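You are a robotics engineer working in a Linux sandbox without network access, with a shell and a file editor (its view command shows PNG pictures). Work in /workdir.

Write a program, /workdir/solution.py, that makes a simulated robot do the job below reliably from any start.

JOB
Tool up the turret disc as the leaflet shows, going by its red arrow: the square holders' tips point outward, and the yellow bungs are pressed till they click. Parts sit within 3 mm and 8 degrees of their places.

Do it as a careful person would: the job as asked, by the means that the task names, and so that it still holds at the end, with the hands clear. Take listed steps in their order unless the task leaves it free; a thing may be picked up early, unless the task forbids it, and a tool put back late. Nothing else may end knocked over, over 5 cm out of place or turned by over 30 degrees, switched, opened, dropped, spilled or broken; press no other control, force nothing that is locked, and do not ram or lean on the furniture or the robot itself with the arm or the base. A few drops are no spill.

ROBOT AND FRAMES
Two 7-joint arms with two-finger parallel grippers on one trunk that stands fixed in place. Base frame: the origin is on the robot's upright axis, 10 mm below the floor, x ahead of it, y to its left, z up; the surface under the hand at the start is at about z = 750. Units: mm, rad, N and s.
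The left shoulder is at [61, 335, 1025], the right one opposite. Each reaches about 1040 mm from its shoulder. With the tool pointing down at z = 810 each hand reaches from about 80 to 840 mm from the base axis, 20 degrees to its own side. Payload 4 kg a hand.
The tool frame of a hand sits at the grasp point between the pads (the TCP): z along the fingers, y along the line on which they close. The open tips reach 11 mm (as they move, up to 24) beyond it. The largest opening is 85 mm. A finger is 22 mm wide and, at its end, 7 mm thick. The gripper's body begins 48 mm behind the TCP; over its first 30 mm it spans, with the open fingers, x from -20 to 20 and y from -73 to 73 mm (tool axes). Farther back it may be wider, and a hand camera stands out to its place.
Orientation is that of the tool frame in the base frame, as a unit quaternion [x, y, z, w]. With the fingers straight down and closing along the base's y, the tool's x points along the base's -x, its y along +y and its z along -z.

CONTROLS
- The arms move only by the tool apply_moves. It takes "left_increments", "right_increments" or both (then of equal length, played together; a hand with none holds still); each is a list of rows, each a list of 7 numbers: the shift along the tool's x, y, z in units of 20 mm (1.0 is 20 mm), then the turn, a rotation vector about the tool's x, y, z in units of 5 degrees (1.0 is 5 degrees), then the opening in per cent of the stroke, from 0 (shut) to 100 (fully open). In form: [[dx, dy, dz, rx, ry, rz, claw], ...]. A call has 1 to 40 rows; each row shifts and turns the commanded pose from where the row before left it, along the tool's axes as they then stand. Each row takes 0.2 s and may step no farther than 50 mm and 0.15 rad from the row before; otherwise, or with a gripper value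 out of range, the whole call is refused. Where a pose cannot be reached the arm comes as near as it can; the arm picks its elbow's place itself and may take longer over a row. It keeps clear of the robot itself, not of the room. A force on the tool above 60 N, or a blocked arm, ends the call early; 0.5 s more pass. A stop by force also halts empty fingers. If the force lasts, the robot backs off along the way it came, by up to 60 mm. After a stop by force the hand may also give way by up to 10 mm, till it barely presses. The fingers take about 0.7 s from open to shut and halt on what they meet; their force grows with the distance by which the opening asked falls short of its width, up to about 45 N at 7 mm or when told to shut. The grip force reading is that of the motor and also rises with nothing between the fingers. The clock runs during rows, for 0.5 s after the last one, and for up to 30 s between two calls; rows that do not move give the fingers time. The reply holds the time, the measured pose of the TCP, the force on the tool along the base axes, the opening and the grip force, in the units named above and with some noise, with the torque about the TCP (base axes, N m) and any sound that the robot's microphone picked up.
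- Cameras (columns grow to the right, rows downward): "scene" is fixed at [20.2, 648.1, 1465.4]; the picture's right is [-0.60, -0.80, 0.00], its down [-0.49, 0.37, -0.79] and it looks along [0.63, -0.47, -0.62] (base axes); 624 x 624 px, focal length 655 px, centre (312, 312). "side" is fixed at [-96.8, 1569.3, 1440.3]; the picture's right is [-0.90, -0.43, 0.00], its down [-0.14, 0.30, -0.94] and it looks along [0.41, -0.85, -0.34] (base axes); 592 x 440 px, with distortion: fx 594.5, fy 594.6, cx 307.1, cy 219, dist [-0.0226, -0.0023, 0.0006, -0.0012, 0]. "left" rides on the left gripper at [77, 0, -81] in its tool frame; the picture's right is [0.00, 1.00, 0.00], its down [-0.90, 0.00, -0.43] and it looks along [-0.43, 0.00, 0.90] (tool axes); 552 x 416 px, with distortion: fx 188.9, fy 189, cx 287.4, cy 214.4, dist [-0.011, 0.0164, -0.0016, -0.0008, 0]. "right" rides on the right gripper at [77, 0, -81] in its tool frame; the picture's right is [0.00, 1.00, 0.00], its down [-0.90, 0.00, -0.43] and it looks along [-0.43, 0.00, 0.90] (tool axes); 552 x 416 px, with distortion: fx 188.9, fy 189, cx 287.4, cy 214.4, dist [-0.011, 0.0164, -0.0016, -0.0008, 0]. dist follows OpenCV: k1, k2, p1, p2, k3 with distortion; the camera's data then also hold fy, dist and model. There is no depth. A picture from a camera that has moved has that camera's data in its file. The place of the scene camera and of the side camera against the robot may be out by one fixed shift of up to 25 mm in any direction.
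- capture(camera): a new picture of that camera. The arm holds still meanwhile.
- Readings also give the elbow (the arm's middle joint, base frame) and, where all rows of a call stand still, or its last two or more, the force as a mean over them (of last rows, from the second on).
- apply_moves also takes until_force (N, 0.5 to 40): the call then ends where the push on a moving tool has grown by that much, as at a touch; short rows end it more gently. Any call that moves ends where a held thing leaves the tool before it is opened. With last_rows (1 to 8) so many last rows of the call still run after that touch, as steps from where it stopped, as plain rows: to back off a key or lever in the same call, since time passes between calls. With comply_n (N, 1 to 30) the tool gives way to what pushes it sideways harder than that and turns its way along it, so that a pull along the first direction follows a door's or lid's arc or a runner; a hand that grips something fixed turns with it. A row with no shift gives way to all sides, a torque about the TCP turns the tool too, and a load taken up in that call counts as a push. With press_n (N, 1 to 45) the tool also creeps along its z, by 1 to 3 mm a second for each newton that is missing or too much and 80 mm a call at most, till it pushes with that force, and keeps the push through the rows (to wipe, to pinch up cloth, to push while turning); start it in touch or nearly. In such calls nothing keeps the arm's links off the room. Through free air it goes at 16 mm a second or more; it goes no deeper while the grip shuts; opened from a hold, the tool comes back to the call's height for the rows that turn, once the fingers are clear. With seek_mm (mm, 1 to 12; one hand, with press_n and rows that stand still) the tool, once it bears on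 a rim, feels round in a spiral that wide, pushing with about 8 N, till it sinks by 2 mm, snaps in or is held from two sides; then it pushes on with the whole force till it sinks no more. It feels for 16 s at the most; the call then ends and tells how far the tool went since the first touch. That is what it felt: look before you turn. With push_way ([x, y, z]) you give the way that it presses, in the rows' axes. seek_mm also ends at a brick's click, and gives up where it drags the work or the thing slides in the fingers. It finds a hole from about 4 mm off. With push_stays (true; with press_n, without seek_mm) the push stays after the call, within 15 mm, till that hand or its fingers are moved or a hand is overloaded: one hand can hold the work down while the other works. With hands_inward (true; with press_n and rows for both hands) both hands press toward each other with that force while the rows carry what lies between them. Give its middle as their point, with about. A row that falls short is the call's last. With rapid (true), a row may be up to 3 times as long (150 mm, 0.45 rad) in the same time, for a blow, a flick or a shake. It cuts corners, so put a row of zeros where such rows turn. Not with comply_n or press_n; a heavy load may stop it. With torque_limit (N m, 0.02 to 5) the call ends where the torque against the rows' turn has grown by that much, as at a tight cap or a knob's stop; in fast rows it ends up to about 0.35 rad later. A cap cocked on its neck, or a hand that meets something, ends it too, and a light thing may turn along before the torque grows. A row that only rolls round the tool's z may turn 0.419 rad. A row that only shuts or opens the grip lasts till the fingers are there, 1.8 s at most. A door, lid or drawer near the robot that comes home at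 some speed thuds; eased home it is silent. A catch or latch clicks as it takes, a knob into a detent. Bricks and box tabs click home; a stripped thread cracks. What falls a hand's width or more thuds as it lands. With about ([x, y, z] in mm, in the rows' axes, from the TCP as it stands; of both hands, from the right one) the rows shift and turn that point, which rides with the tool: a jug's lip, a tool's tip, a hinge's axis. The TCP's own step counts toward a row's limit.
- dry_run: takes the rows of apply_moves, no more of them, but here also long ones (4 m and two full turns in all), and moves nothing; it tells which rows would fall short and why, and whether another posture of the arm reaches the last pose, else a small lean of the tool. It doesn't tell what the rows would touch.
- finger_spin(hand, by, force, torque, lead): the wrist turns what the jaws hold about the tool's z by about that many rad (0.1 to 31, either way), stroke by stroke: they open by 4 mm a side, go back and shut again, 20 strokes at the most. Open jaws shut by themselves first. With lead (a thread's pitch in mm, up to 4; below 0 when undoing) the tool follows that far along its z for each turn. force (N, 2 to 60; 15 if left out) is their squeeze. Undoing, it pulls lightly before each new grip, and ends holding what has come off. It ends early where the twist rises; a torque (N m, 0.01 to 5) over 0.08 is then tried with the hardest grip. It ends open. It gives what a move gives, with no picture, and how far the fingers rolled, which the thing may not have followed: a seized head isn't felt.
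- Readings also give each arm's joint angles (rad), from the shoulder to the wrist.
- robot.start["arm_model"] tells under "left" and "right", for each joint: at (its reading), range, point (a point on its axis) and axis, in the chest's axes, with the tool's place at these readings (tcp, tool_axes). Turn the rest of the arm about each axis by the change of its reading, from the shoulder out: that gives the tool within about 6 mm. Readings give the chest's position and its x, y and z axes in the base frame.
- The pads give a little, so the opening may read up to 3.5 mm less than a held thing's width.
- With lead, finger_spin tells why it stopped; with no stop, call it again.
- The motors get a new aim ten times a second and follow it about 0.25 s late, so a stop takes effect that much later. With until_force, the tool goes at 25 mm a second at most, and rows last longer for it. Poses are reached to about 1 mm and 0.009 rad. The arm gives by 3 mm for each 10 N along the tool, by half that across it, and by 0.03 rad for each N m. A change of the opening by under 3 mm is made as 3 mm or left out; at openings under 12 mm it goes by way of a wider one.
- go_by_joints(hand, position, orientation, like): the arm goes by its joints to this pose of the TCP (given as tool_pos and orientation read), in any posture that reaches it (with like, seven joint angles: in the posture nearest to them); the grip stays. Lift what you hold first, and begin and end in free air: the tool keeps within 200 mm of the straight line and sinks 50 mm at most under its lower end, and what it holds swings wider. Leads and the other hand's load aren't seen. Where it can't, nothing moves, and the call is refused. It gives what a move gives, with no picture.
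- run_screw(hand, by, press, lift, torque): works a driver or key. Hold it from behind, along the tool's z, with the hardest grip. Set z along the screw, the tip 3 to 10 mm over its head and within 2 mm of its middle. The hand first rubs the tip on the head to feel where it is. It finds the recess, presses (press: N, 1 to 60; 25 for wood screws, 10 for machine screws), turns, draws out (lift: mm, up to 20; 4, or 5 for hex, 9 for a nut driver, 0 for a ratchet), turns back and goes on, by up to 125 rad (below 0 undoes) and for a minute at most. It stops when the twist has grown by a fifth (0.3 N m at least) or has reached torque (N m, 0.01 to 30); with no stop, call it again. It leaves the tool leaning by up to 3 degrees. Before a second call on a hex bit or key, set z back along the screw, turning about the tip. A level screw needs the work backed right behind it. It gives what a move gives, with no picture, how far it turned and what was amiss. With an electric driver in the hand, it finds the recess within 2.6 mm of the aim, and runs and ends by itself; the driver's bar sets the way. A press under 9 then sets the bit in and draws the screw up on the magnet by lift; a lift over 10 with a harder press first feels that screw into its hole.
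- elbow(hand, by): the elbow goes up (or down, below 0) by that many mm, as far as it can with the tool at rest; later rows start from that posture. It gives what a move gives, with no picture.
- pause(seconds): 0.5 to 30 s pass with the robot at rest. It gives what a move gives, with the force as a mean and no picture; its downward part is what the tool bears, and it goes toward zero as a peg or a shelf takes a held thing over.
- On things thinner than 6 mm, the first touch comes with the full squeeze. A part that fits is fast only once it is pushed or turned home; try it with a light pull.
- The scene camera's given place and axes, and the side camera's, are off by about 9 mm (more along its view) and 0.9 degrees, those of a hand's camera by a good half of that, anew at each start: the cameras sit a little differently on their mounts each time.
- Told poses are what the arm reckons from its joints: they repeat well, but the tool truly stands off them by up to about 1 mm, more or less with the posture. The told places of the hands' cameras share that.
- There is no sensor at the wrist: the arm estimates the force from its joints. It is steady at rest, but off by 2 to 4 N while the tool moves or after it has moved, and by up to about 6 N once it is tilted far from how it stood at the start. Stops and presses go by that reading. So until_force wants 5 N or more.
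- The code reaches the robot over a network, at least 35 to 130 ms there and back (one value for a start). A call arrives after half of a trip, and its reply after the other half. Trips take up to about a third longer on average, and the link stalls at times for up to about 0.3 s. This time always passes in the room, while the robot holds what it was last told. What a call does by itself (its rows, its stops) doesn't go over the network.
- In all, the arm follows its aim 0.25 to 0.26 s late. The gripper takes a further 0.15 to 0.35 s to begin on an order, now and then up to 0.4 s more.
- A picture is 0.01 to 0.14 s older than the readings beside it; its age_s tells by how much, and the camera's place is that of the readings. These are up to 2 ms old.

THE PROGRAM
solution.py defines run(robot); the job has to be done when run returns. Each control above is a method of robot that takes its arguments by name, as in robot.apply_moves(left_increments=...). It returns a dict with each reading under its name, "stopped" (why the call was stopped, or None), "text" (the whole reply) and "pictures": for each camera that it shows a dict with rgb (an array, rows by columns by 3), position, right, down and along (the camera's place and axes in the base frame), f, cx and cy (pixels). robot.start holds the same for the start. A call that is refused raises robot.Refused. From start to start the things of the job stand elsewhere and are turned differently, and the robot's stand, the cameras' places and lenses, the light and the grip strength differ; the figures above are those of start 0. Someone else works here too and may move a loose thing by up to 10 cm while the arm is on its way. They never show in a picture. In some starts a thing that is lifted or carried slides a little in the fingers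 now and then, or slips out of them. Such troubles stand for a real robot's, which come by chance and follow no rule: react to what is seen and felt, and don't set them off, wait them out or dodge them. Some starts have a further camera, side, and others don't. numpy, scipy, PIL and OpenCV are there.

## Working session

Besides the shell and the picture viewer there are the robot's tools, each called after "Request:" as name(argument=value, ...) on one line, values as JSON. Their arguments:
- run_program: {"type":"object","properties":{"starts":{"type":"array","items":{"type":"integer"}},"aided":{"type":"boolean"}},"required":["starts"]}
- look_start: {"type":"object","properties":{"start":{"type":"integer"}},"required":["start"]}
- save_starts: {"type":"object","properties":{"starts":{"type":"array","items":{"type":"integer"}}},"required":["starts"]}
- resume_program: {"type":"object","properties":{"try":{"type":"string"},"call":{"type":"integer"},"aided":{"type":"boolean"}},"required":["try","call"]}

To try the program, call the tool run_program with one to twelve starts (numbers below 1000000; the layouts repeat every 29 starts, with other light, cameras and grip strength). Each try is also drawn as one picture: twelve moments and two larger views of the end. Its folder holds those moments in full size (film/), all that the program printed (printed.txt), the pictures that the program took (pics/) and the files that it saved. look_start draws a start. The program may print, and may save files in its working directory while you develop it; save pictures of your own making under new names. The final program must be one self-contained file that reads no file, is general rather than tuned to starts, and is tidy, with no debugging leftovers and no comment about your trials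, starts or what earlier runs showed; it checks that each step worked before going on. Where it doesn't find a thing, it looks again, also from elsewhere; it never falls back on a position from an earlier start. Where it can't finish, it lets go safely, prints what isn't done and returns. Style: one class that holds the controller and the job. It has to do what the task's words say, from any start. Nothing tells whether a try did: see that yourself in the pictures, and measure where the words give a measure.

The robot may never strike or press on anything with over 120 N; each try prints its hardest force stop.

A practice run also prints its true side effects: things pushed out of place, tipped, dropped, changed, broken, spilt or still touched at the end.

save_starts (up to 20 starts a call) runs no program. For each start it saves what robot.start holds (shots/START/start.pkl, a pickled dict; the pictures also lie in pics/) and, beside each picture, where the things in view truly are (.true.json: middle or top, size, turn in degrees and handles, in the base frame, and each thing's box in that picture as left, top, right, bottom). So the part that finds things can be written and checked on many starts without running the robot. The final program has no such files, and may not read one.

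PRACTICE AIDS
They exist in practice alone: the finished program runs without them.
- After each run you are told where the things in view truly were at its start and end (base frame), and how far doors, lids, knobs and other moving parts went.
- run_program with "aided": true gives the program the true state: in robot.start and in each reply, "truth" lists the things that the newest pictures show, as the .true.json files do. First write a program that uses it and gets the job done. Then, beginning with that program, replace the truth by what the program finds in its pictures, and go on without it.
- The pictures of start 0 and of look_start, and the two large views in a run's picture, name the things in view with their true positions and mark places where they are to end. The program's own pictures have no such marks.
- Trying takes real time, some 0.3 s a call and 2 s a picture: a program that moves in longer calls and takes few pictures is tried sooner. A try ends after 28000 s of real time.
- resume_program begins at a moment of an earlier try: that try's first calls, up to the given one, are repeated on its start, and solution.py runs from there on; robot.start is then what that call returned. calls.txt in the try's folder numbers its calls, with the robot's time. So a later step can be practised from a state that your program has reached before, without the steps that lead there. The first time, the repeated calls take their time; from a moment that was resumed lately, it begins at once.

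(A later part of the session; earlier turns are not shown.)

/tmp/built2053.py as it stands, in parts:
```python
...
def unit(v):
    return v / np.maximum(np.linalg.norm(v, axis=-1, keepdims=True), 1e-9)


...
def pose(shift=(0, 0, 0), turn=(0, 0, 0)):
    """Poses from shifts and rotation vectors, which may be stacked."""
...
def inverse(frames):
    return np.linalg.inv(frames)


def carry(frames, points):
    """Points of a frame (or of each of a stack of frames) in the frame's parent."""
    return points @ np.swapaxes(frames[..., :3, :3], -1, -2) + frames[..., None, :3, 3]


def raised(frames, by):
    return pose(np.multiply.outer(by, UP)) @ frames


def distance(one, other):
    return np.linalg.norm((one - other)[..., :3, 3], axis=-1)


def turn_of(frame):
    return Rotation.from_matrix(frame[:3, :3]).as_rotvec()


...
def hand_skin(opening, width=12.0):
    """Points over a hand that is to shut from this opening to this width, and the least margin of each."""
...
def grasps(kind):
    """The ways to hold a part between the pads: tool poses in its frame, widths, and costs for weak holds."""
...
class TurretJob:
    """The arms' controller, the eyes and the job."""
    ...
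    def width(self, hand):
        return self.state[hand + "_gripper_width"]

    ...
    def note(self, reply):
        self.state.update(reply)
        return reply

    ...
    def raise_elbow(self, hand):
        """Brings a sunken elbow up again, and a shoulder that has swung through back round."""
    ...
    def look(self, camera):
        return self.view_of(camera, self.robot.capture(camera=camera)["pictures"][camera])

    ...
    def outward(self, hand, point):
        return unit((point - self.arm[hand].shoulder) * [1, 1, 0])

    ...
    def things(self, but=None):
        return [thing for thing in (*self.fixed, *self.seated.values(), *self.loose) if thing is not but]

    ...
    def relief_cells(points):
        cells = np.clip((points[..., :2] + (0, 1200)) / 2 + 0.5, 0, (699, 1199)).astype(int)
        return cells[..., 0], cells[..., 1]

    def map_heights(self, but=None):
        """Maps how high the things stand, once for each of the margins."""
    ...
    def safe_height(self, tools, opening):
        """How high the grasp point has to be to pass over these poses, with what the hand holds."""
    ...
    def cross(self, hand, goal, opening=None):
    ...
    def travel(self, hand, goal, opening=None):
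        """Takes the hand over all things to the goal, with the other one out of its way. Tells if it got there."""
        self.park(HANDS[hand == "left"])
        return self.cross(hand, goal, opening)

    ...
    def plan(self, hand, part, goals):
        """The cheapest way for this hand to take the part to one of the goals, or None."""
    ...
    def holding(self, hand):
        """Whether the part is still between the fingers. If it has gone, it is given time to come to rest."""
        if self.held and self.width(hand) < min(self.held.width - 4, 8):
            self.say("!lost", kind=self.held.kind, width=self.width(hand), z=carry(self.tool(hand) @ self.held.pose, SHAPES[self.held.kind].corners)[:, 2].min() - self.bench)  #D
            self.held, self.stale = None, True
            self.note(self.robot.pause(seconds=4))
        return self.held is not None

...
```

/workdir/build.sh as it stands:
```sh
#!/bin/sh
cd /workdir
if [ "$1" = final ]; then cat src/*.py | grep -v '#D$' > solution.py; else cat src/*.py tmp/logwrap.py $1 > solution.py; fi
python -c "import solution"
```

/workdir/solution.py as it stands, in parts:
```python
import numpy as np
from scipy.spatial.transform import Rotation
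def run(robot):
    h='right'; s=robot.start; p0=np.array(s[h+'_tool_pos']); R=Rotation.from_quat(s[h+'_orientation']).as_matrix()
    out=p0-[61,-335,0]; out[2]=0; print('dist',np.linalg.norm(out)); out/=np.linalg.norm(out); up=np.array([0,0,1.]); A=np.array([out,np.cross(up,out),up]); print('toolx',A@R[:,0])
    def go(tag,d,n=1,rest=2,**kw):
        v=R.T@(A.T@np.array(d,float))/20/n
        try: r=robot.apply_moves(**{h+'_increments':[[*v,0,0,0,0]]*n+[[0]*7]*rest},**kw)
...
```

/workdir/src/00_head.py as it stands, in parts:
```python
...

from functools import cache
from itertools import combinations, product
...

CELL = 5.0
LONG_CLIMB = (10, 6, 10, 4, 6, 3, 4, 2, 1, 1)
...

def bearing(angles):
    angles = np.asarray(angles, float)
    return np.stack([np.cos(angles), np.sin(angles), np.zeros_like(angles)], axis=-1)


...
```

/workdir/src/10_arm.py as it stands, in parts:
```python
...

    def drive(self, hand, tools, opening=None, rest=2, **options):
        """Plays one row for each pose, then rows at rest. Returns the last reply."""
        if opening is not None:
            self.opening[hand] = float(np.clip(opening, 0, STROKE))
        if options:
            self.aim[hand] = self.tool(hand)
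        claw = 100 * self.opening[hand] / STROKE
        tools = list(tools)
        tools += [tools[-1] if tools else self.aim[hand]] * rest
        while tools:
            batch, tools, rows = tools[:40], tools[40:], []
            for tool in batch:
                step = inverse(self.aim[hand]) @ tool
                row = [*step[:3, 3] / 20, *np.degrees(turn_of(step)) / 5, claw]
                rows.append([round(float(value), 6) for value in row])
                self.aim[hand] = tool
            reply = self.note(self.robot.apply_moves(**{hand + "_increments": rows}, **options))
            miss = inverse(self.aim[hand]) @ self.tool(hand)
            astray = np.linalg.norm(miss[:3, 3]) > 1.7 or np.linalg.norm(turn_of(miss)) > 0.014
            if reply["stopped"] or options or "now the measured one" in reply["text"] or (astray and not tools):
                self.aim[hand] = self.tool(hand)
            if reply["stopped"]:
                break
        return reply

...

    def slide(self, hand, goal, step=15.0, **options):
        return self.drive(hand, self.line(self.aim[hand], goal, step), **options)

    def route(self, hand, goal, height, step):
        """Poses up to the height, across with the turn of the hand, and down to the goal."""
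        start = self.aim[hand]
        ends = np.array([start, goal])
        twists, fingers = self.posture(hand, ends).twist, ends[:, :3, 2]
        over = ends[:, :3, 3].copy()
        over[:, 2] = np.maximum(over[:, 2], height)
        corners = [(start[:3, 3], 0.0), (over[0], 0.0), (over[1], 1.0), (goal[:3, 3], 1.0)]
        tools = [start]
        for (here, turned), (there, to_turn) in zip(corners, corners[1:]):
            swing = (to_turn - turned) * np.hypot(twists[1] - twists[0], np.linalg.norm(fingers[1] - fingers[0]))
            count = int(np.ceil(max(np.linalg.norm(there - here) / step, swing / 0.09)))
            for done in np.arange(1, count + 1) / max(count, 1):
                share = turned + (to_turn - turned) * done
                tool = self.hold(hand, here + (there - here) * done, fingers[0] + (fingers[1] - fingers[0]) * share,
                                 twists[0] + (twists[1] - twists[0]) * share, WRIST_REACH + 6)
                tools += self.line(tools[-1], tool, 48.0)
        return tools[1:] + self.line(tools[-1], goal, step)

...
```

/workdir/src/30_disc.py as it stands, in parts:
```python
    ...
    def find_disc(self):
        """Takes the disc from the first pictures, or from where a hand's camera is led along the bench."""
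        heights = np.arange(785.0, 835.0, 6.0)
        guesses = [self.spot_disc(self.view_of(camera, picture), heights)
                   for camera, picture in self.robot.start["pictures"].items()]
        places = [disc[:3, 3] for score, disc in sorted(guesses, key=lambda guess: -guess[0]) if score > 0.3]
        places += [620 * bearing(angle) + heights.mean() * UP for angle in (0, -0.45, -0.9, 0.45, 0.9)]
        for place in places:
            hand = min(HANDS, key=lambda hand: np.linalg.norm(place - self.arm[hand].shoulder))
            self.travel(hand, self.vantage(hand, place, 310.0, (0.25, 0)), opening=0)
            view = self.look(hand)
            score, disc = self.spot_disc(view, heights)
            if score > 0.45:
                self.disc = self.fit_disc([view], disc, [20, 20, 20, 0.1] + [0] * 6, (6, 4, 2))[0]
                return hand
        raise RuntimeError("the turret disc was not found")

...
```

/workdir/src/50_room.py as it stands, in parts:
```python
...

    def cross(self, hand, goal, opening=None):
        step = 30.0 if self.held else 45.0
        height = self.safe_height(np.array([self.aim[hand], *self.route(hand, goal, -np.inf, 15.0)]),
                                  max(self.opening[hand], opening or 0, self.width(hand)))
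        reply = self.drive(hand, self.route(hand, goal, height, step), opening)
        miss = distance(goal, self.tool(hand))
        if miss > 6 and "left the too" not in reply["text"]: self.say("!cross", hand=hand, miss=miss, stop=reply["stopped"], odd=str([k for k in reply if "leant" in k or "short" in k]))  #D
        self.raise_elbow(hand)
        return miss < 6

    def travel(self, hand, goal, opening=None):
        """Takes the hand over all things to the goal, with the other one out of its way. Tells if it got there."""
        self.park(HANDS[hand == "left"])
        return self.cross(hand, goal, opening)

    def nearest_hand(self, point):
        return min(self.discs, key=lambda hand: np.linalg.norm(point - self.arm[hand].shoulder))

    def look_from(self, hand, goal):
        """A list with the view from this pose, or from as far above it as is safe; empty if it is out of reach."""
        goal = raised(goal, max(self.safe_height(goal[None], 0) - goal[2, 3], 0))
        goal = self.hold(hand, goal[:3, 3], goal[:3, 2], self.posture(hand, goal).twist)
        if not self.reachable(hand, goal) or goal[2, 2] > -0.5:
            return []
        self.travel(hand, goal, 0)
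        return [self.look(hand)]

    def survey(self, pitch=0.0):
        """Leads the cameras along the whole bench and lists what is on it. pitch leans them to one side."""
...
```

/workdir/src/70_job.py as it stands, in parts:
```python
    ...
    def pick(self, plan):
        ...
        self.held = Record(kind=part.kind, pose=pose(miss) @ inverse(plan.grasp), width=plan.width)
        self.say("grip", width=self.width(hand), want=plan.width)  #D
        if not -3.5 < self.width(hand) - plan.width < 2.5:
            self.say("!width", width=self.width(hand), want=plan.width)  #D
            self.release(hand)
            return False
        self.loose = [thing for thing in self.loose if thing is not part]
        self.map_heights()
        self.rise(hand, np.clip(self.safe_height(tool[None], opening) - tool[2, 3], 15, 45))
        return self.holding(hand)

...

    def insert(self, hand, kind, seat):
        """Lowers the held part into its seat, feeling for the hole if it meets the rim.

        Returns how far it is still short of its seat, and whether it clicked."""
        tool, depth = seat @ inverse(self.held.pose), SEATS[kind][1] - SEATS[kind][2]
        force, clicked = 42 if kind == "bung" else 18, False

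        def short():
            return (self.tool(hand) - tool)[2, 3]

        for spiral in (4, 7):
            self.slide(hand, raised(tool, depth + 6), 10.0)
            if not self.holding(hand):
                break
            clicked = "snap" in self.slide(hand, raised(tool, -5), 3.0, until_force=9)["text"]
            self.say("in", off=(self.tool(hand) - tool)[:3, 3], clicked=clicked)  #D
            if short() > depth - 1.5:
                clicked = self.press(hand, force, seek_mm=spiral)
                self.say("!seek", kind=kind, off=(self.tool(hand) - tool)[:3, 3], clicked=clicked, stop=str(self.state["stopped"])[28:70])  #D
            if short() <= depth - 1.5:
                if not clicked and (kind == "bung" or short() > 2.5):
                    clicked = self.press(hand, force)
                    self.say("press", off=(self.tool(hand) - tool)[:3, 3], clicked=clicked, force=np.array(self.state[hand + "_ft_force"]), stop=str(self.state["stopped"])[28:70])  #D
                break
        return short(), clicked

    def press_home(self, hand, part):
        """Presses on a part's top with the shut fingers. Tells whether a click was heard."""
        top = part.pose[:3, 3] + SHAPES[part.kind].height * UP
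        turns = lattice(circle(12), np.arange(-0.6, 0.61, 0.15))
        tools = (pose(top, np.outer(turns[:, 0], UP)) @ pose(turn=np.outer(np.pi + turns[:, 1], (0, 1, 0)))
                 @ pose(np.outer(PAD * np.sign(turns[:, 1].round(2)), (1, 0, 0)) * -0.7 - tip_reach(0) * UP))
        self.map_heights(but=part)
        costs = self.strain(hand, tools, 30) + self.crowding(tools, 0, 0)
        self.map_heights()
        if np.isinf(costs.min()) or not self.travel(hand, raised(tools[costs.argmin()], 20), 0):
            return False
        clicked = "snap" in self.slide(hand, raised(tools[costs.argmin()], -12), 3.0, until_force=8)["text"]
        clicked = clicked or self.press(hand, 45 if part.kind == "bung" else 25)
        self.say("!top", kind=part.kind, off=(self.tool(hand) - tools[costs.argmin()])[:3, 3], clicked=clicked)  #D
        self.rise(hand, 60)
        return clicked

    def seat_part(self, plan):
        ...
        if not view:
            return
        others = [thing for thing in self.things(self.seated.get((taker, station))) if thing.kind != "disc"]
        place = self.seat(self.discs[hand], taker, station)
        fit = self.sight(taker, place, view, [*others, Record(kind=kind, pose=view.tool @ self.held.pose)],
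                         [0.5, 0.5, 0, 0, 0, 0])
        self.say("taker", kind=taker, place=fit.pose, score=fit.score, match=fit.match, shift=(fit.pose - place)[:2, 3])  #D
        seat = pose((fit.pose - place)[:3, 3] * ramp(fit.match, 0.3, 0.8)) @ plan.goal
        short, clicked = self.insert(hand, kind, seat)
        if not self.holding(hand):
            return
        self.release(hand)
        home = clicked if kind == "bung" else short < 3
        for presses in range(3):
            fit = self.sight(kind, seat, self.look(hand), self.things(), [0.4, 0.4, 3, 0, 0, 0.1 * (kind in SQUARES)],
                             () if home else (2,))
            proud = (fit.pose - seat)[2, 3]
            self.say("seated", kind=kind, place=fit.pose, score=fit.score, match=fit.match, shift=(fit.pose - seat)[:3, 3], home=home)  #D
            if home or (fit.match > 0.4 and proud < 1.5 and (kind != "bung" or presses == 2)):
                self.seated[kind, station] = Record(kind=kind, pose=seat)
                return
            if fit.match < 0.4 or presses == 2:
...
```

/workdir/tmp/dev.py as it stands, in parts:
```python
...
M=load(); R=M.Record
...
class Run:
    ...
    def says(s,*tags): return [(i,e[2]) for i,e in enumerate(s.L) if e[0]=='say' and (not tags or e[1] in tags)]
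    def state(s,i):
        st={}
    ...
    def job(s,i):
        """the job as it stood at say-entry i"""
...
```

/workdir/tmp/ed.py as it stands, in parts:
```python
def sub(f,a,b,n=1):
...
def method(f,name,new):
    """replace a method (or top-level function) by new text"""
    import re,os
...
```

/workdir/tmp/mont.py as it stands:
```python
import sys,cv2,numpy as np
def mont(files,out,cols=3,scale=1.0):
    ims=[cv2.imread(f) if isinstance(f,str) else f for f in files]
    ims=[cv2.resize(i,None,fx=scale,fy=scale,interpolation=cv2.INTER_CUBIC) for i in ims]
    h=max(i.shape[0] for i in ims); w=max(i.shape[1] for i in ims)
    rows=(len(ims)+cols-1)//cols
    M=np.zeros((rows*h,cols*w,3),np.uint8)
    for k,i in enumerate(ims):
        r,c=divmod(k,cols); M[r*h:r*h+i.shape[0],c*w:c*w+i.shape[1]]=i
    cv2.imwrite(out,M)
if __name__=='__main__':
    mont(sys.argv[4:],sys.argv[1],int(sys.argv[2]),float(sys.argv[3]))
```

View /workdir/start0/pics/000_scene.png

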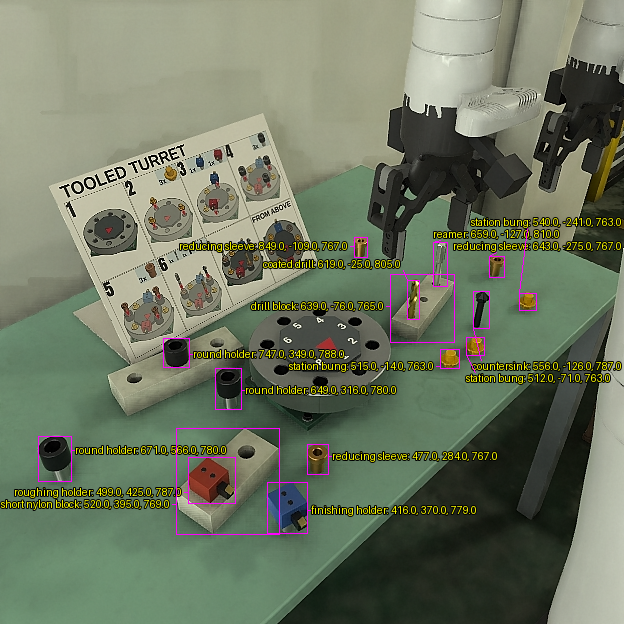

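```bash
cd /workdir && cp -r src tmp/src_ctx3 && cat > tmp/e.py <<'EOF'
from ed import *
method('10','posture','''
    def arm_to(self, hand, wrist):
        """How the arm stands with its wrist at these places and its elbow up."""
        arm = self.arm[hand]
        reach, line = np.linalg.norm(wrist - arm.shoulder, axis=-1), unit(wrist - arm.shoulder)
        level = unit(np.cross(line, UP))
        along = (arm.upper ** 2 - arm.fore ** 2 + reach ** 2) / (2 * reach)
        out = np.sqrt(np.maximum(arm.upper ** 2 - along ** 2, 0))
        elbow = arm.shoulder + along[..., None] * line + out[..., None] * np.cross(level, line)
        return Record(wrist=wrist, reach=reach, elbow=elbow, level=level, forearm=unit(wrist - elbow),
                      lift=np.arcsin(line[..., 2]) + np.arctan2(out, along))

    def posture(self, hand, tools):
        """How the arm stands at these tool poses, with the three angles of its wrist."""
        fingers = tools[..., :3, 2]
        now = self.arm_to(hand, tools[..., :3, 3] - self.arm[hand].hand * fingers)
        now.hinge = unit(np.cross(fingers, now.forearm))
        now.roll = angle(now.level, now.hinge, now.forearm)
        now.bend = angle(fingers, now.forearm, now.hinge)
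        now.twist = angle(now.hinge, tools[..., :3, 1], fingers)
        return now

    def sweep(self, hand, start, goal, step):
        """Tool poses from start to goal along which the wrist goes straight and its angles change evenly."""
        ends, arm = self.posture(hand, np.array([start, goal])), self.arm[hand]
        values = np.column_stack([ends.wrist - arm.shoulder, ends.roll, ends.bend, ends.twist])
        count = int(max(distance(start, goal) / step, np.linalg.norm(np.ptp(values[:, 3:], axis=0)) / 0.09)) + 1
        steps = np.linspace(*values, count + 1)[1:]
        nearest = min(*np.linalg.norm(values[:, :2], axis=1), 400)
        steps[:, :2] *= np.maximum(nearest / np.linalg.norm(steps[:, :2], axis=1, keepdims=True), 1)
        now = self.arm_to(hand, arm.shoulder + steps[:, :3])
        hinge = swung(now.level, now.forearm, steps[:, 3:4])
        fingers = swung(now.forearm, hinge, -steps[:, 4:5])
        return pointing(now.wrist + arm.hand * fingers, fingers, swung(hinge, fingers, steps[:, 5:]))
''')
method('10','reachable','''
    def reachable(self, hand, tools, slack=0.0):
        now = self.posture(hand, tools)
        excess = [(now.reach - WRIST_REACH) / 150, (220 - now.reach) / 150, 0.35 - now.bend, now.bend - 1.92,
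                  np.abs(now.roll) - 1.65, np.abs(now.twist) - 2.65, now.lift - 1.42]
        return np.max(excess, axis=0) < slack
''')
method('10','hold','''
    def hold(self, hand, position, fingers, twist, slack=0.0):
        """The tool pose with this twist of the last joint, leaning out or in as far as the arm needs it to."""
        leans = np.outer(np.arange(0, 0.9, 0.02), (1, -1)).reshape(-1, 1) * np.cross(self.outward(hand, position), UP)
        fingers = Rotation.from_rotvec(leans).apply(unit(fingers))
        hinges = self.posture(hand, pointing(position, fingers, fingers)).hinge
        tools = pointing(position, fingers, swung(hinges, fingers, twist))
        return tools[self.reachable(hand, tools, slack).argmax()]
''')
method('10','route','''
    def route(self, hand, goal, height, step):
        """Poses up to the height, across with the turn of the hand, and down to the goal."""
        legs = []
        for end in (self.aim[hand], goal):
            rise, twist = max(height - end[2, 3], 0), self.posture(hand, end).twist
            legs.append([end] + [self.hold(hand, end[:3, 3] + lift * UP, end[:3, 2], twist, 0.04)
                                 for lift in np.linspace(0, rise, int(np.ceil(rise / step)) + 1)[1:]])
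        corners = [*legs[0], *self.sweep(hand, legs[0][-1], legs[1][-1], step)[:-1], *legs[1][::-1]]
        return [tool for here, there in zip(corners, corners[1:]) for tool in self.line(here, there, 48.0)]
''')
method('10','drive','''
    def drive(self, hand, tools, opening=None, rest=2, **options):
        """Plays one row for each pose, then rows at rest. Returns the last reply."""
        if opening is not None:
            self.opening[hand] = float(np.clip(opening, 0, STROKE))
        claw = 100 * self.opening[hand] / STROKE
        tools = [*tools] + [tools[-1] if tools else self.aim[hand]] * rest
        while tools:
            batch, tools, rows = tools[:40], tools[40:], []
            for tool in batch:
                step = inverse(self.aim[hand]) @ tool
                row = [*step[:3, 3] / 20, *np.degrees(turn_of(step)) / 5, claw]
                rows.append([round(float(value), 6) for value in row])
                self.aim[hand] = tool
            reply = self.note(self.robot.apply_moves(**{hand + "_increments": rows}, **options))
            miss = inverse(self.aim[hand]) @ self.tool(hand)
            astray = max(np.linalg.norm(miss[:3, 3]) / 1.7, np.linalg.norm(turn_of(miss)) / 0.014) > (5 if tools else 1)
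            if reply["stopped"] or options or astray or "now the measured one" in reply["text"]:
                self.aim[hand] = self.tool(hand)
                break
        return reply
''')
method('10','slide','''
    def slide(self, hand, goal, step=15.0, **options):
        if options:
            self.aim[hand] = self.tool(hand)
        return self.drive(hand, self.line(self.aim[hand], goal, step), **options)
''')
sub('00','def bearing(','''def angle(one, other, axis):
    return np.arctan2(dot(np.cross(one, other), axis), dot(one, other))


def swung(ways, axis, by):
    """Directions square to an axis, turned about it."""
    return np.cos(by) * ways + np.sin(by) * np.cross(axis, ways)


def pointing(position, fingers, closing):
    """Tool poses from the directions in which the fingers point and close."""
    tools = pose(position + 0 * fingers)
    tools[..., :3, :3] = np.stack([np.cross(closing, fingers), closing, fingers], axis=-1)
    return tools


def bearing(''')
sub('30','620 * bearing(angle) + heights.mean() * UP for angle in','620 * bearing(side) + heights.mean() * UP for side in')
method('50','safe_height','''
    def shortfall(self, tools, opening):
        """How much too low these poses are for the hand, and what it holds, to pass over all things."""
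        if self.relief is None:
            return np.zeros(len(tools))
        points = hand_skin(round(opening))[0]
        if self.held:
            points = np.vstack([points, carry(self.held.pose, SHAPES[self.held.kind].skin[::5])])
        points = carry(tools, points)
        floor = np.maximum(self.relief[-1][self.relief_cells(points)], self.bench + 135 * self.stale)
        return np.max(floor + 14 - points[..., 2], axis=1)
''')
EOF
cd tmp && python e.py; grep -n "safe_height" ../src/*; grep -n "now the measured one" -r ../runs/012_start2/calls.txt | head -3; python - <<'EOF'
from dev import *
import collections
c=collections.Counter()
for n in (0,1,2,4):
    r=Run('012_start%d'%n)
    for e in r.L:
        if e[0] not in('say','start','capture') and isinstance(e[2],dict):
            opts=tuple(k for k in e[1] if 'incre' not in k)
            c[e[0],opts,'now the measured one' in e[2]['text'],re.sub(r'[\d.]+','#',str(e[2]['stopped']))[:70]]+=1
for k,v in c.most_common(): print(v,k)
EOF
```

```text
../src/50_room.py:48:        height = self.safe_height(np.array([self.aim[hand], *self.route(hand, goal, -np.inf, 15.0)]),
../src/50_room.py:66:        goal = raised(goal, max(self.safe_height(goal[None], 0) - goal[2, 3], 0))
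../src/70_job.py:64:        self.rise(hand, np.clip(self.safe_height(tool[None], opening) - tool[2, 3], 15, 45))
741 ('apply_moves', (), False, 'None')
71 ('apply_moves', ('until_force',), False, 'None')
36 ('apply_moves', ('until_force',), False, 'stopped in row # (right hand): the force on the tool changed by as muc')
26 ('apply_moves', ('press_n', 'push_way'), False, 'None')
8 ('apply_moves', ('until_force',), False, 'stopped in row # (left hand): the force on the tool changed by as much')
4 ('pause', ('seconds',), False, 'None')
3 ('elbow', ('hand', 'by'), False, 'None')
2 ('apply_moves', (), True, 'stopped in row # (left hand): the held thing left the tool; the comman')
2 ('apply_moves', (), True, 'stopped in row # (right hand): the held thing left the tool; the comma')
1 ('apply_moves', ('press_n', 'push_way', 'seek_mm'), True, 'stopped in row # (left hand): it sank and bears again, or is held from')
1 ('apply_moves', ('press_n', 'push_way', 'seek_mm'), True, 'stopped in row # (right hand): it sank and bears again, or is held fro')
```

```bash
cd /workdir/tmp && cat > e.py <<'EOF'
from ed import *
method('10','route','''
    def lifted(self, hand, tool, height):
        if tool[2, 3] >= height:
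            return tool
        return self.hold(hand, np.append(tool[:2, 3], height), tool[:3, 2], self.posture(hand, tool).twist, 0.04)

    def route(self, hand, goal, height, step):
        """Poses up to the height, across with the turn of the hand, and down to the goal."""
        up, down = ([end] + [self.lifted(hand, end, level) for level in np.arange(height, end[2, 3], -step)[::-1]]
                    for end in (self.aim[hand], goal))
        corners = [*up, *self.sweep(hand, up[-1], down[-1], step)[:-1], *down[::-1]]
        return [tool for here, there in zip(corners, corners[1:]) for tool in self.line(here, there, 48.0)]
''')
method('50','cross','''
    def cross(self, hand, goal, opening=None):
        """Takes the hand over all things to the goal. Tells whether it got there."""
        height, widest = 0.0, max(self.opening[hand], opening or 0, self.width(hand))
        for _ in range(4):
            ends = [self.lifted(hand, end, height) for end in (self.aim[hand], goal)]
            tools = np.array([ends[0], *self.sweep(hand, *ends, 15.0)])
            lack = self.shortfall(tools, widest)
            if lack.max() < 1:
                break
            height = np.max(np.maximum(tools[:, 2, 3], height) + lack, where=lack > 0, initial=0)
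        reply = self.drive(hand, self.route(hand, goal, height, 30.0 if self.held else 42.0), opening)
        miss = distance(goal, self.tool(hand))
        if miss > 6 and "left the too" not in reply["text"]: self.say("!cross", hand=hand, miss=miss, stop=reply["stopped"], odd=str([k for k in reply if "leant" in k or "short" in k or "reach" in k]))  #D
        self.raise_elbow(hand)
        return miss < 6
''')
method('50','look_from','''
    def look_from(self, hand, goal):
        """A list with the view from this pose, or from as far above it as is safe; empty if it is out of reach."""
        for _ in range(2):
            goal = self.lifted(hand, goal, goal[2, 3] + self.shortfall(goal[None], 0)[0])
        if not self.reachable(hand, goal, 0.04) or goal[2, 2] > -0.5:
            return []
        self.travel(hand, goal, 0)
        return [self.look(hand)]
''')
sub('50','''        """Takes the hand over all things to the goal, with the other one out of its way. Tells if it got there."""''','''        """Crosses to the goal with the other hand out of the way."""''')
sub('70','np.clip(self.safe_height(tool[None], opening) - tool[2, 3], 15, 45)','np.clip(self.shortfall(tool[None], opening)[0], 15, 45)')
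EOF
python e.py; python - <<'EOF'
from dev import *
rows={'left':[],'right':[]}
for n in (0,1,2,3,4,6):
    r=Run('012_start%d'%n); job=r.job(r.says()[0][0])
    for e in r.L:
        if e[0]=='apply_moves' and isinstance(e[2],dict):
            job.state.update(e[2])
            for h in M.HANDS:
                if h+'_increments' in e[1]:
                    p=job.posture(h,job.tool(h)); o=p.wrist-job.arm[h].shoulder
                    el=np.arccos(M.dot(M.unit(p.elbow-job.arm[h].shoulder),p.forearm))
                    rows[h].append([*job.state[h+'_joint angles'],np.arctan2(o[1],o[0]),np.pi/2-p.lift,0,el,p.roll,p.bend,p.twist])
for h in rows:
    a=np.array(rows[h])
    for j in range(7):
        k=np.polyfit(a[:,7+j]+1e-9*np.arange(len(a)),a[:,j],1) if j!=2 else (0,0)
        print(h,j+1,np.round(k,2),np.percentile(a[:,j]-np.round(k[0])*a[:,7+j],[0,5,50,95,100]).round(2))
print(job.arm)
EOF
```

```text
left 1 [-0.84  0.02] [-0.36 -0.23 -0.04  0.24  2.47]
left 2 [1.01 0.  ] [-0.71 -0.    0.01  0.04  0.14]
left 3 [0 0] [-0.79 -0.4  -0.09  0.36  2.27]
left 4 [ 1.   -0.01] [-0.02 -0.01 -0.    0.01  0.03]
left 5 [0.64 0.05] [-0.59 -0.28  0.07  0.35  0.66]
left 6 [ 1.01 -0.  ] [-0.12 -0.03  0.    0.03  0.13]
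left 7 [ 0.87 -0.01] [-0.49 -0.24 -0.04  0.23  0.55]
right 1 [0.84 0.05] [-0.43 -0.19  0.02  0.3   0.66]
right 2 [1.   0.01] [-0.   -0.    0.    0.04  0.11]
right 3 [0 0] [-0.82 -0.36  0.05  0.46  0.92]
right 4 [ 1.   -0.01] [-0.02 -0.01  0.    0.01  0.02]
right 5 [-0.17  0.02] [-0.82 -0.35 -0.02  0.69  3.05]
right 6 [ 1.01 -0.01] [-0.23 -0.05  0.    0.04  0.16]
right 7 [-0.9   0.05] [-0.99 -0.2   0.03  0.3   1.44]
{'left': namespace(shoulder=array([  60.  ,  330.02, 1024.7 ]), upper=np.float64(420.85320160683494), fore=np.float64(314.3892152917031), hand=np.float64(309.50003231017604)), 'right': namespace(shoulder=array([  60.2 , -329.98, 1024.7 ]), upper=np.float64(420.759837947383), fore=np.float64(314.4589462197052), hand=np.float64(309.50008077543373))}
```

```bash
cd /workdir/tmp && cat > e.py <<'EOF'
from ed import *
method('10','raise_elbow','''
    def right_arm(self, hand):
        """Brings a sunken elbow up again, and joints that have swung through back round."""
        tool, side = self.tool(hand), -1 if hand == "left" else 1
        now = self.posture(hand, tool)
        usual = np.array([side * np.arctan2(now.level[0], -now.level[1]), LEVEL - now.lift, 0, 1.3,
                          -side * now.roll, now.bend, -side * now.twist])
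        sag = now.elbow[2] - self.state[hand + "_elbow"][2]
        if np.abs(usual - self.state[hand + "_joint angles"]).max() > 1.9 and now.wrist[2] > self.arm[hand].shoulder[2] + 170:
            self.say("!joints")  #D
            with suppress(self.robot.Refused):
                self.note(self.robot.go_by_joints(hand=hand, position=self.state[hand + "_tool_pos"],
                                                  orientation=self.state[hand + "_orientation"], like=usual.tolist()))
                self.aim[hand] = self.tool(hand)
        elif sag > 25:
            with suppress(self.robot.Refused):
                self.note(self.robot.elbow(hand=hand, by=float(sag - 8)))
'''.replace('right_arm','tidy_arm'))
sub('50','self.raise_elbow(','self.tidy_arm(')
sub('00','from functools','from contextlib import suppress\nfrom functools')
method('70','press','''
    def press(self, hand, forces, **options):
        """Presses straight down with one force after the other till it clicks. Tells whether it did."""
        way = (-self.tool(hand)[2, :3]).tolist()
        return any("snap" in self.drive(hand, [], rest=8, press_n=force, push_way=way, **options)["text"]
                   for force in forces)
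''')
method('70','insert','''
    def insert(self, hand, kind, seat):
        """Lowers the held part into its seat, feeling for the hole if it meets the rim. Tells whether it is home."""
        tool, depth = seat @ inverse(self.held.pose), SEATS[kind][1] - SEATS[kind][2]
        forces, clicked = CLICK_FORCES if kind == "bung" else (18,), False

        def short():
            return (self.tool(hand) - tool)[2, 3]

        for spiral in (4, 7):
            self.slide(hand, raised(tool, depth + 6), 10.0)
            if not self.holding(hand):
                break
            clicked = "snap" in self.slide(hand, raised(tool, -5), 3.0, until_force=9)["text"]
            self.say("in", off=(self.tool(hand) - tool)[:3, 3], clicked=clicked)  #D
            if not clicked and (kind == "bung" or 2.5 < short() < depth - 1.5):
                clicked = self.press(hand, forces[:1], comply_n=2)
            if not clicked and short() > depth - 2 and self.holding(hand):
                clicked = self.press(hand, (12,), seek_mm=spiral)
                self.say("!seek", kind=kind, off=(self.tool(hand) - tool)[:3, 3], clicked=clicked, stop=str(self.state["stopped"])[28:70])  #D
            if clicked or short() <= depth - 2:
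                if not clicked and (kind == "bung" or short() > 2.5):
                    clicked = self.press(hand, forces, comply_n=2)
                    self.say("press", off=(self.tool(hand) - tool)[:3, 3], clicked=clicked, force=np.array(self.state[hand + "_ft_force"]), stop=str(self.state["stopped"])[28:70])  #D
                break
        return clicked if kind == "bung" else short() < 3
''')
sub('70','clicked = clicked or self.press(hand, 45 if part.kind == "bung" else 25)','clicked = clicked or self.press(hand, CLICK_FORCES if part.kind == "bung" else (25,), comply_n=2)')
sub('70','short, clicked = self.insert(hand, kind, seat)','home = self.insert(hand, kind, seat)')
sub('70','''        home = clicked if kind == "bung" else short < 3\n''','')
sub('00','CELL = 5.0','CLICK_FORCES = (20, 30, 38, 45, 45)\nCELL = 5.0')
EOF
python e.py; cd ..; ./build.sh; cd tmp; cat > t.py <<'EOF'
from dev import *
r=Run('012_start2'); i=r.says('survey')[0][0]; job=r.job(i); job.map_heights()
rng=np.random.default_rng(0)
def rnd(h):
    while True:
        p=M.carry(job.disc,np.array([[rng.uniform(-150,200),rng.uniform(-500,500),rng.uniform(0,120)]]))[0]
        T=job.hold(h,p,np.append(rng.normal(0,0.45,2),-1),rng.uniform(-2.6,2.6))
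        if job.reachable(h,T) and job.shortfall(T[None],30)[0]<60: return T
bad=0;n=[];t0=time.time()
def drive(hand,tools,opening=None): job.tools=np.array(tools); return {'text':'left the too','stopped':None}
job.drive=drive; job.tidy_arm=lambda h:None
for k in range(300):
    h=M.HANDS[k%2]; job.aim[h]=rnd(h); g=rnd(h); job.stale=k%3==0
    job.cross(h,g); ok=job.reachable(h,job.tools,0.08); n.append(len(job.tools))
    if not ok.all():
        p=job.posture(h,job.tools[~ok]); bad+=1; print(k,np.flatnonzero(~ok),len(ok),p.reach[0].round(),p.bend[0].round(2),p.roll[0].round(2),p.lift[0].round(2),job.tools[:,2,3].max().round())
print(bad,np.percentile(n,[5,50,95,100]),time.time()-t0)
EOF
python t.py
```

```text
0 [ 11.   29.   68.1 100. ] 3.2293522357940674
```

```bash
cd /workdir/tmp && cat > inject.py <<'EOF'


_drive, _bring = TurretJob.drive, TurretJob.bring


def _bring2(self, plan, height):
    if not hasattr(self, "rng"):
        self.rng = np.random.default_rng(int(abs(self.disc[0, 3]) * 1000) % 100000)
    self.inject = self.rng.random() < (0.5 if plan.part.kind in TOOLS else 0.25)
    return _bring(self, plan, height)


def _drive2(self, hand, tools, opening=None, rest=2, **options):
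    if getattr(self, "inject", False) and self.held and hand != self.parked and len(tools) > 2:
        self.inject = False
        k = min(int(self.rng.integers(1, len(tools) + 2)), len(tools))
        _drive(self, hand, tools[:k], rest=0)
        if self.width(hand) > 5:
            _drive(self, hand, tools[k:k + 3], self.width(hand) + 8, rest=2)
            _drive(self, hand, [], grasps(self.held.kind).opening, rest=3)
            self.rise(hand, 80)
            reply = _drive(self, hand, [], 0, rest=5)
            self.say("inject")
        return dict(self.state, text="left the tool")
    return _drive(self, hand, tools, opening, rest, **options)


TurretJob.drive, TurretJob.bring = _drive2, _bring2
EOF
cd ..; ./build.sh
```

```text
(no output)
```

Request:
run_program(starts=[5,7,8,9,10,12], aided=true)

```text
start 5: the program ran to its end; ended at 551 s after 269 calls; force stops 0; side effects: none; picture: runs/016_start5/film.png
truly, at the start (base frame, mm): roughing holder middle [542.0, 175.0, 775.0], turned -179.0 degrees; finishing holder middle [438.0, 171.0, 767.0], turned -68.0 degrees; round holder middle [565.0, 285.0, 768.0], turned -32.0 degrees; reducing sleeve middle [557.0, -334.0, 755.0], turned -65.0 degrees; coated drill middle [702.0, -236.0, 792.0], turned -92.0 degrees; round holder middle [645.0, 260.0, 776.0], turned -91.0 degrees; reducing sleeve middle [622.0, -363.0, 755.0], turned -30.0 degrees; countersink middle [758.0, -156.0, 775.0], turned 86.0 degrees; round holder middle [643.0, 190.0, 776.0], turned -91.0 degrees; reducing sleeve middle [599.0, -473.0, 755.0], turned -9.0 degrees; reamer middle [698.0, -346.0, 798.0], turned -92.0 degrees; station bung middle [453.0, -66.0, 751.0], turned -104.0 degrees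; station bung middle [495.0, -254.0, 751.0], turned -136.0 degrees; station bung middle [440.0, -352.0, 751.0], turned -36.0 degrees; drill block middle [700.0, -291.0, 753.0], turned -92.0 degrees; short nylon block middle [554.0, 140.0, 757.0], turned -89.0 degrees
truly, at the end (base frame, mm): roughing holder middle [536.0, -49.0, 803.0], turned -178.0 degrees; finishing holder middle [718.0, -45.0, 803.0], turned 1.0 degrees; round holder middle [571.0, -105.0, 804.0], turned -72.0 degrees; reducing sleeve middle [571.0, -105.0, 827.0], turned -36.0 degrees; coated drill middle [571.0, -105.0, 857.0], turned -75.0 degrees; round holder middle [685.0, -103.0, 804.0], turned -141.0 degrees; reducing sleeve middle [625.0, 32.0, 827.0], turned 35.0 degrees; countersink middle [685.0, -103.0, 845.0], turned 84.0 degrees; round holder middle [625.0, 32.0, 804.0], turned -113.0 degrees; reducing sleeve middle [685.0, -103.0, 827.0], turned 29.0 degrees; reamer middle [625.0, 32.0, 863.0], turned -60.0 degrees; station bung middle [682.0, 10.0, 807.0], turned -50.0 degrees; station bung middle [628.0, -127.0, 807.0], turned -128.0 degrees; station bung middle [569.0, 8.0, 807.0], turned 1.0 degrees
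!end t=551 c269 missing=[]

start 7: the program ran to its end; ended at 474 s after 239 calls; force stops 0; side effects: none; picture: runs/016_start7/film.png
truly, at the start (base frame, mm): roughing holder middle [598.0, -285.0, 770.0], turned 142.0 degrees; finishing holder middle [516.0, -173.0, 778.0], turned 122.0 degrees; round holder middle [928.0, -223.0, 771.0], turned 81.0 degrees; reducing sleeve middle [335.0, -791.0, 758.0], turned -3.0 degrees; coated drill middle [493.0, -678.0, 795.0], turned -150.0 degrees; round holder middle [795.0, -321.0, 771.0], turned -170.0 degrees; reducing sleeve middle [236.0, -594.0, 758.0], turned 168.0 degrees; countersink middle [127.0, -638.0, 778.0], turned 65.0 degrees; round holder middle [666.0, -348.0, 779.0], turned -131.0 degrees; reducing sleeve middle [628.0, -554.0, 758.0], turned -22.0 degrees; reamer middle [398.0, -732.0, 801.0], turned -150.0 degrees; station bung middle [361.0, -546.0, 754.0], turned -104.0 degrees; station bung middle [306.0, -608.0, 754.0], turned -30.0 degrees; station bung middle [306.0, -503.0, 754.0], turned -133.0 degrees; short nylon block middle [552.0, -165.0, 760.0], turned -148.0 degrees; drill block middle [446.0, -705.0, 756.0], turned -150.0 degrees
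truly, at the end (base frame, mm): roughing holder middle [428.0, -396.0, 806.0], turned 140.0 degrees; finishing holder middle [568.0, -514.0, 806.0], turned -40.0 degrees; round holder middle [550.0, -393.0, 807.0], turned -32.0 degrees; reducing sleeve middle [550.0, -393.0, 830.0], turned 34.0 degrees; coated drill middle [419.0, -461.0, 860.0], turned -142.0 degrees; round holder middle [505.0, -535.0, 807.0], turned -173.0 degrees; reducing sleeve middle [419.0, -461.0, 830.0], turned -164.0 degrees; countersink middle [505.0, -535.0, 848.0], turned 115.0 degrees; round holder middle [419.0, -462.0, 807.0], turned -96.0 degrees; reducing sleeve middle [505.0, -535.0, 830.0], turned -30.0 degrees; reamer middle [550.0, -393.0, 866.0], turned -112.0 degrees; station bung middle [578.0, -448.0, 810.0], turned -112.0 degrees; station bung middle [447.0, -516.0, 810.0], turned -5.0 degrees; station bung middle [491.0, -375.0, 810.0], turned -20.0 degrees; drill block middle [444.0, -705.0, 756.0], turned -150.0 degrees
!end t=474 c239 missing=[]

start 8: the program ran to its end; ended at 933 s after 379 calls; force stops 0; side effects: none; picture: runs/016_start8/film.png
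truly, at the start (base frame, mm): roughing holder middle [635.0, 311.0, 763.0], turned 94.0 degrees; finishing holder middle [573.0, 101.0, 771.0], turned 148.0 degrees; round holder middle [778.0, 246.0, 764.0], turned 63.0 degrees; reducing sleeve middle [777.0, -137.0, 751.0], turned -155.0 degrees; coated drill middle [620.0, -343.0, 789.0], turned -114.0 degrees; round holder middle [710.0, 113.0, 764.0], turned -147.0 degrees; reducing sleeve middle [546.0, -266.0, 751.0], turned -163.0 degrees; countersink middle [511.0, -125.0, 771.0], turned 166.0 degrees; round holder middle [815.0, -52.0, 772.0], turned -88.0 degrees; reducing sleeve middle [696.0, -292.0, 751.0], turned 0.0 degrees; reamer middle [576.0, -444.0, 794.0], turned -114.0 degrees; station bung middle [493.0, -206.0, 748.0], turned -1.0 degrees; station bung middle [623.0, -238.0, 748.0], turned 127.0 degrees; station bung middle [446.0, -338.0, 748.0], turned 147.0 degrees; drill block middle [598.0, -393.0, 749.0], turned -114.0 degrees; short nylon block middle [601.0, 125.0, 753.0], turned -122.0 degrees
truly, at the end (base frame, mm): roughing holder middle [572.0, -69.0, 799.0], turned 167.0 degrees; finishing holder middle [750.0, -111.0, 799.0], turned -14.0 degrees; round holder middle [593.0, -132.0, 800.0], turned 10.0 degrees; reducing sleeve middle [777.0, -137.0, 751.0], turned -155.0 degrees; coated drill middle [594.0, -132.0, 854.0], turned -92.0 degrees; round holder middle [704.0, -158.0, 800.0], turned -152.0 degrees; reducing sleeve middle [704.0, -157.0, 823.0], turned -159.0 degrees; countersink middle [704.0, -157.0, 841.0], turned 152.0 degrees; round holder middle [679.0, -12.0, 800.0], turned -62.0 degrees; reducing sleeve middle [594.0, -132.0, 823.0], turned 15.0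 degrees; reamer middle [576.0, -444.0, 794.0], turned -114.0 degrees; station bung middle [643.0, -168.0, 804.0], turned -5.0 degrees; station bung middle [729.0, -47.0, 804.0], turned 117.0 degrees; station bung middle [446.0, -338.0, 748.0], turned 147.0 degrees; drill block middle [598.0, -393.0, 749.0], turned -114.0 degrees
!lost t=728 c276 kind=round holder width=0.000 z=97.14
!noplan t=874 c352 kind=sleeve parts=1
!end t=932 c379 missing=[('bung', 8), ('sleeve', 7), ('reamer', 7)]

start 9: the program ran to its end; ended at 541 s after 266 calls; force stops 0; side effects: none; picture: runs/016_start9/film.png
truly, at the start (base frame, mm): roughing holder middle [614.0, -97.0, 782.0], turned 166.0 degrees; finishing holder middle [598.0, -165.0, 782.0], turned 166.0 degrees; round holder middle [716.0, 18.0, 775.0], turned 40.0 degrees; reducing sleeve middle [485.0, -479.0, 762.0], turned -110.0 degrees; coated drill middle [569.0, -572.0, 799.0], turned -112.0 degrees; round holder middle [874.0, -259.0, 775.0], turned -45.0 degrees; reducing sleeve middle [403.0, -497.0, 762.0], turned -137.0 degrees; countersink middle [304.0, -719.0, 782.0], turned 79.0 degrees; round holder middle [779.0, -265.0, 775.0], turned -127.0 degrees; reducing sleeve middle [698.0, -416.0, 762.0], turned 150.0 degrees; reamer middle [528.0, -674.0, 805.0], turned -112.0 degrees; station bung middle [351.0, -352.0, 758.0], turned -25.0 degrees; station bung middle [297.0, -556.0, 758.0], turned 153.0 degrees; station bung middle [395.0, -598.0, 758.0], turned -124.0 degrees; drill block middle [549.0, -623.0, 760.0], turned -112.0 degrees; short nylon block middle [617.0, -133.0, 764.0], turned -104.0 degrees
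truly, at the end (base frame, mm): roughing holder middle [482.0, -288.0, 810.0], turned 148.0 degrees; finishing holder middle [637.0, -384.0, 810.0], turned -32.0 degrees; round holder middle [577.0, -414.0, 811.0], turned 32.0 degrees; reducing sleeve middle [601.0, -268.0, 834.0], turned -71.0 degrees; coated drill middle [482.0, -354.0, 864.0], turned -86.0 degrees; round holder middle [601.0, -268.0, 811.0], turned -151.0 degrees; reducing sleeve middle [481.0, -354.0, 834.0], turned -116.0 degrees; countersink middle [578.0, -415.0, 852.0], turned 136.0 degrees; round holder middle [481.0, -354.0, 811.0], turned -82.0 degrees; reducing sleeve middle [578.0, -414.0, 834.0], turned 154.0 degrees; reamer middle [601.0, -268.0, 870.0], turned -64.0 degrees; station bung middle [541.0, -258.0, 814.0], turned 74.0 degrees; station bung middle [517.0, -404.0, 814.0], turned -166.0 degrees; station bung middle [637.0, -318.0, 814.0], turned -83.0 degrees; drill block middle [549.0, -623.0, 760.0], turned -112.0 degrees
!top t=191 c86 kind=bung off=-2.6 -0.3 0.5 clicked=True
!end t=541 c266 missing=[]

start 10: the program ran to its end; ended at 616 s after 284 calls; force stops 0; side effects: none; picture: runs/016_start10/film.png
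truly, at the start (base frame, mm): roughing holder middle [523.0, 118.0, 777.0], turned -102.0 degrees; finishing holder middle [445.0, 124.0, 777.0], turned -139.0 degrees; round holder middle [641.0, 413.0, 778.0], turned -60.0 degrees; reducing sleeve middle [628.0, -306.0, 765.0], turned -108.0 degrees; coated drill middle [765.0, -121.0, 803.0], turned -102.0 degrees; round holder middle [743.0, 228.0, 786.0], turned -89.0 degrees; reducing sleeve middle [547.0, -242.0, 765.0], turned 100.0 degrees; countersink middle [784.0, 99.0, 785.0], turned -171.0 degrees; round holder middle [641.0, 157.0, 778.0], turned -94.0 degrees; reducing sleeve middle [610.0, -158.0, 765.0], turned 128.0 degrees; reamer middle [742.0, -229.0, 808.0], turned -102.0 degrees; station bung middle [449.0, -123.0, 762.0], turned 25.0 degrees; station bung middle [419.0, -247.0, 762.0], turned 68.0 degrees; station bung middle [443.0, -318.0, 762.0], turned 9.0 degrees; short nylon block middle [523.0, 249.0, 814.0], turned 120.0 degrees; drill block middle [754.0, -175.0, 763.0], turned -102.0 degrees
truly, at the end (base frame, mm): roughing holder middle [531.0, -1.0, 813.0], turned -179.0 degrees; finishing holder middle [714.0, 2.0, 813.0], turned 1.0 degrees; round holder middle [567.0, -57.0, 814.0], turned -106.0 degrees; reducing sleeve middle [621.0, 81.0, 837.0], turned -84.0 degrees; coated drill middle [567.0, -57.0, 868.0], turned -84.0 degrees; round holder middle [681.0, -55.0, 814.0], turned -151.0 degrees; reducing sleeve middle [567.0, -57.0, 837.0], turned 119.0 degrees; countersink middle [681.0, -55.0, 855.0], turned 177.0 degrees; round holder middle [621.0, 81.0, 814.0], turned -73.0 degrees; reducing sleeve middle [681.0, -55.0, 837.0], turned 140.0 degrees; reamer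 middle [621.0, 81.0, 873.0], turned -84.0 degrees; station bung middle [678.0, 58.0, 818.0], turned 50.0 degrees; station bung middle [624.0, -79.0, 818.0], turned 151.0 degrees; station bung middle [565.0, 56.0, 818.0], turned 44.0 degrees; short nylon block middle [523.0, 249.0, 814.0], turned 120.0 degrees
!end t=616 c284 missing=[]

start 12: the program ran to its end; ended at 601 s after 265 calls; force stops 0; side effects: none; picture: runs/016_start12/film.png
truly, at the start (base frame, mm): roughing holder middle [435.0, 180.0, 776.0], turned -72.0 degrees; finishing holder middle [514.0, 30.0, 776.0], turned -176.0 degrees; round holder middle [488.0, 352.0, 777.0], turned -53.0 degrees; reducing sleeve middle [569.0, -229.0, 764.0], turned 26.0 degrees; coated drill middle [799.0, -181.0, 802.0], turned -75.0 degrees; round holder middle [742.0, 262.0, 785.0], turned -85.0 degrees; reducing sleeve middle [506.0, -238.0, 764.0], turned 142.0 degrees; countersink middle [841.0, -86.0, 784.0], turned 117.0 degrees; round holder middle [637.0, 151.0, 777.0], turned -161.0 degrees; reducing sleeve middle [558.0, -139.0, 764.0], turned 102.0 degrees; reamer middle [827.0, -287.0, 807.0], turned -75.0 degrees; station bung middle [728.0, -217.0, 761.0], turned 170.0 degrees; station bung middle [548.0, -289.0, 761.0], turned -168.0 degrees; station bung middle [575.0, -414.0, 761.0], turned -52.0 degrees; short nylon block middle [521.0, 184.0, 766.0], turned -81.0 degrees; long nylon block middle [742.0, 262.0, 766.0], turned -85.0 degrees
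truly, at the end (base frame, mm): roughing holder middle [566.0, -62.0, 812.0], turned -171.0 degrees; finishing holder middle [746.0, -32.0, 812.0], turned 9.0 degrees; round holder middle [720.0, -93.0, 813.0], turned -50.0 degrees; reducing sleeve middle [609.0, -111.0, 836.0], turned 43.0 degrees; coated drill middle [609.0, -111.0, 867.0], turned -68.0 degrees; round holder middle [642.0, 32.0, 813.0], turned -104.0 degrees; reducing sleeve middle [721.0, -93.0, 836.0], turned -174.0 degrees; countersink middle [721.0, -93.0, 854.0], turned 118.0 degrees; round holder middle [609.0, -112.0, 813.0], turned 119.0 degrees; reducing sleeve middle [642.0, 32.0, 836.0], turned 43.0 degrees; reamer middle [642.0, 33.0, 872.0], turned -51.0 degrees; station bung middle [702.0, 18.0, 817.0], turned -141.0 degrees; station bung middle [590.0, 0.0, 817.0], turned -158.0 degrees; station bung middle [669.0, -125.0, 817.0], turned -18.0 degrees
!cross t=19 c3 hand=right miss=260.75 stop=None odd=['right hand out of reach, approached as far as the arm can']
!joints t=19 c3 
!seek t=383 c165 kind=round holder off=1.2 0.1 4.9 clicked=False stop=): it sank and bears again, or is held fro
!end t=601 c265 missing=[]
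```

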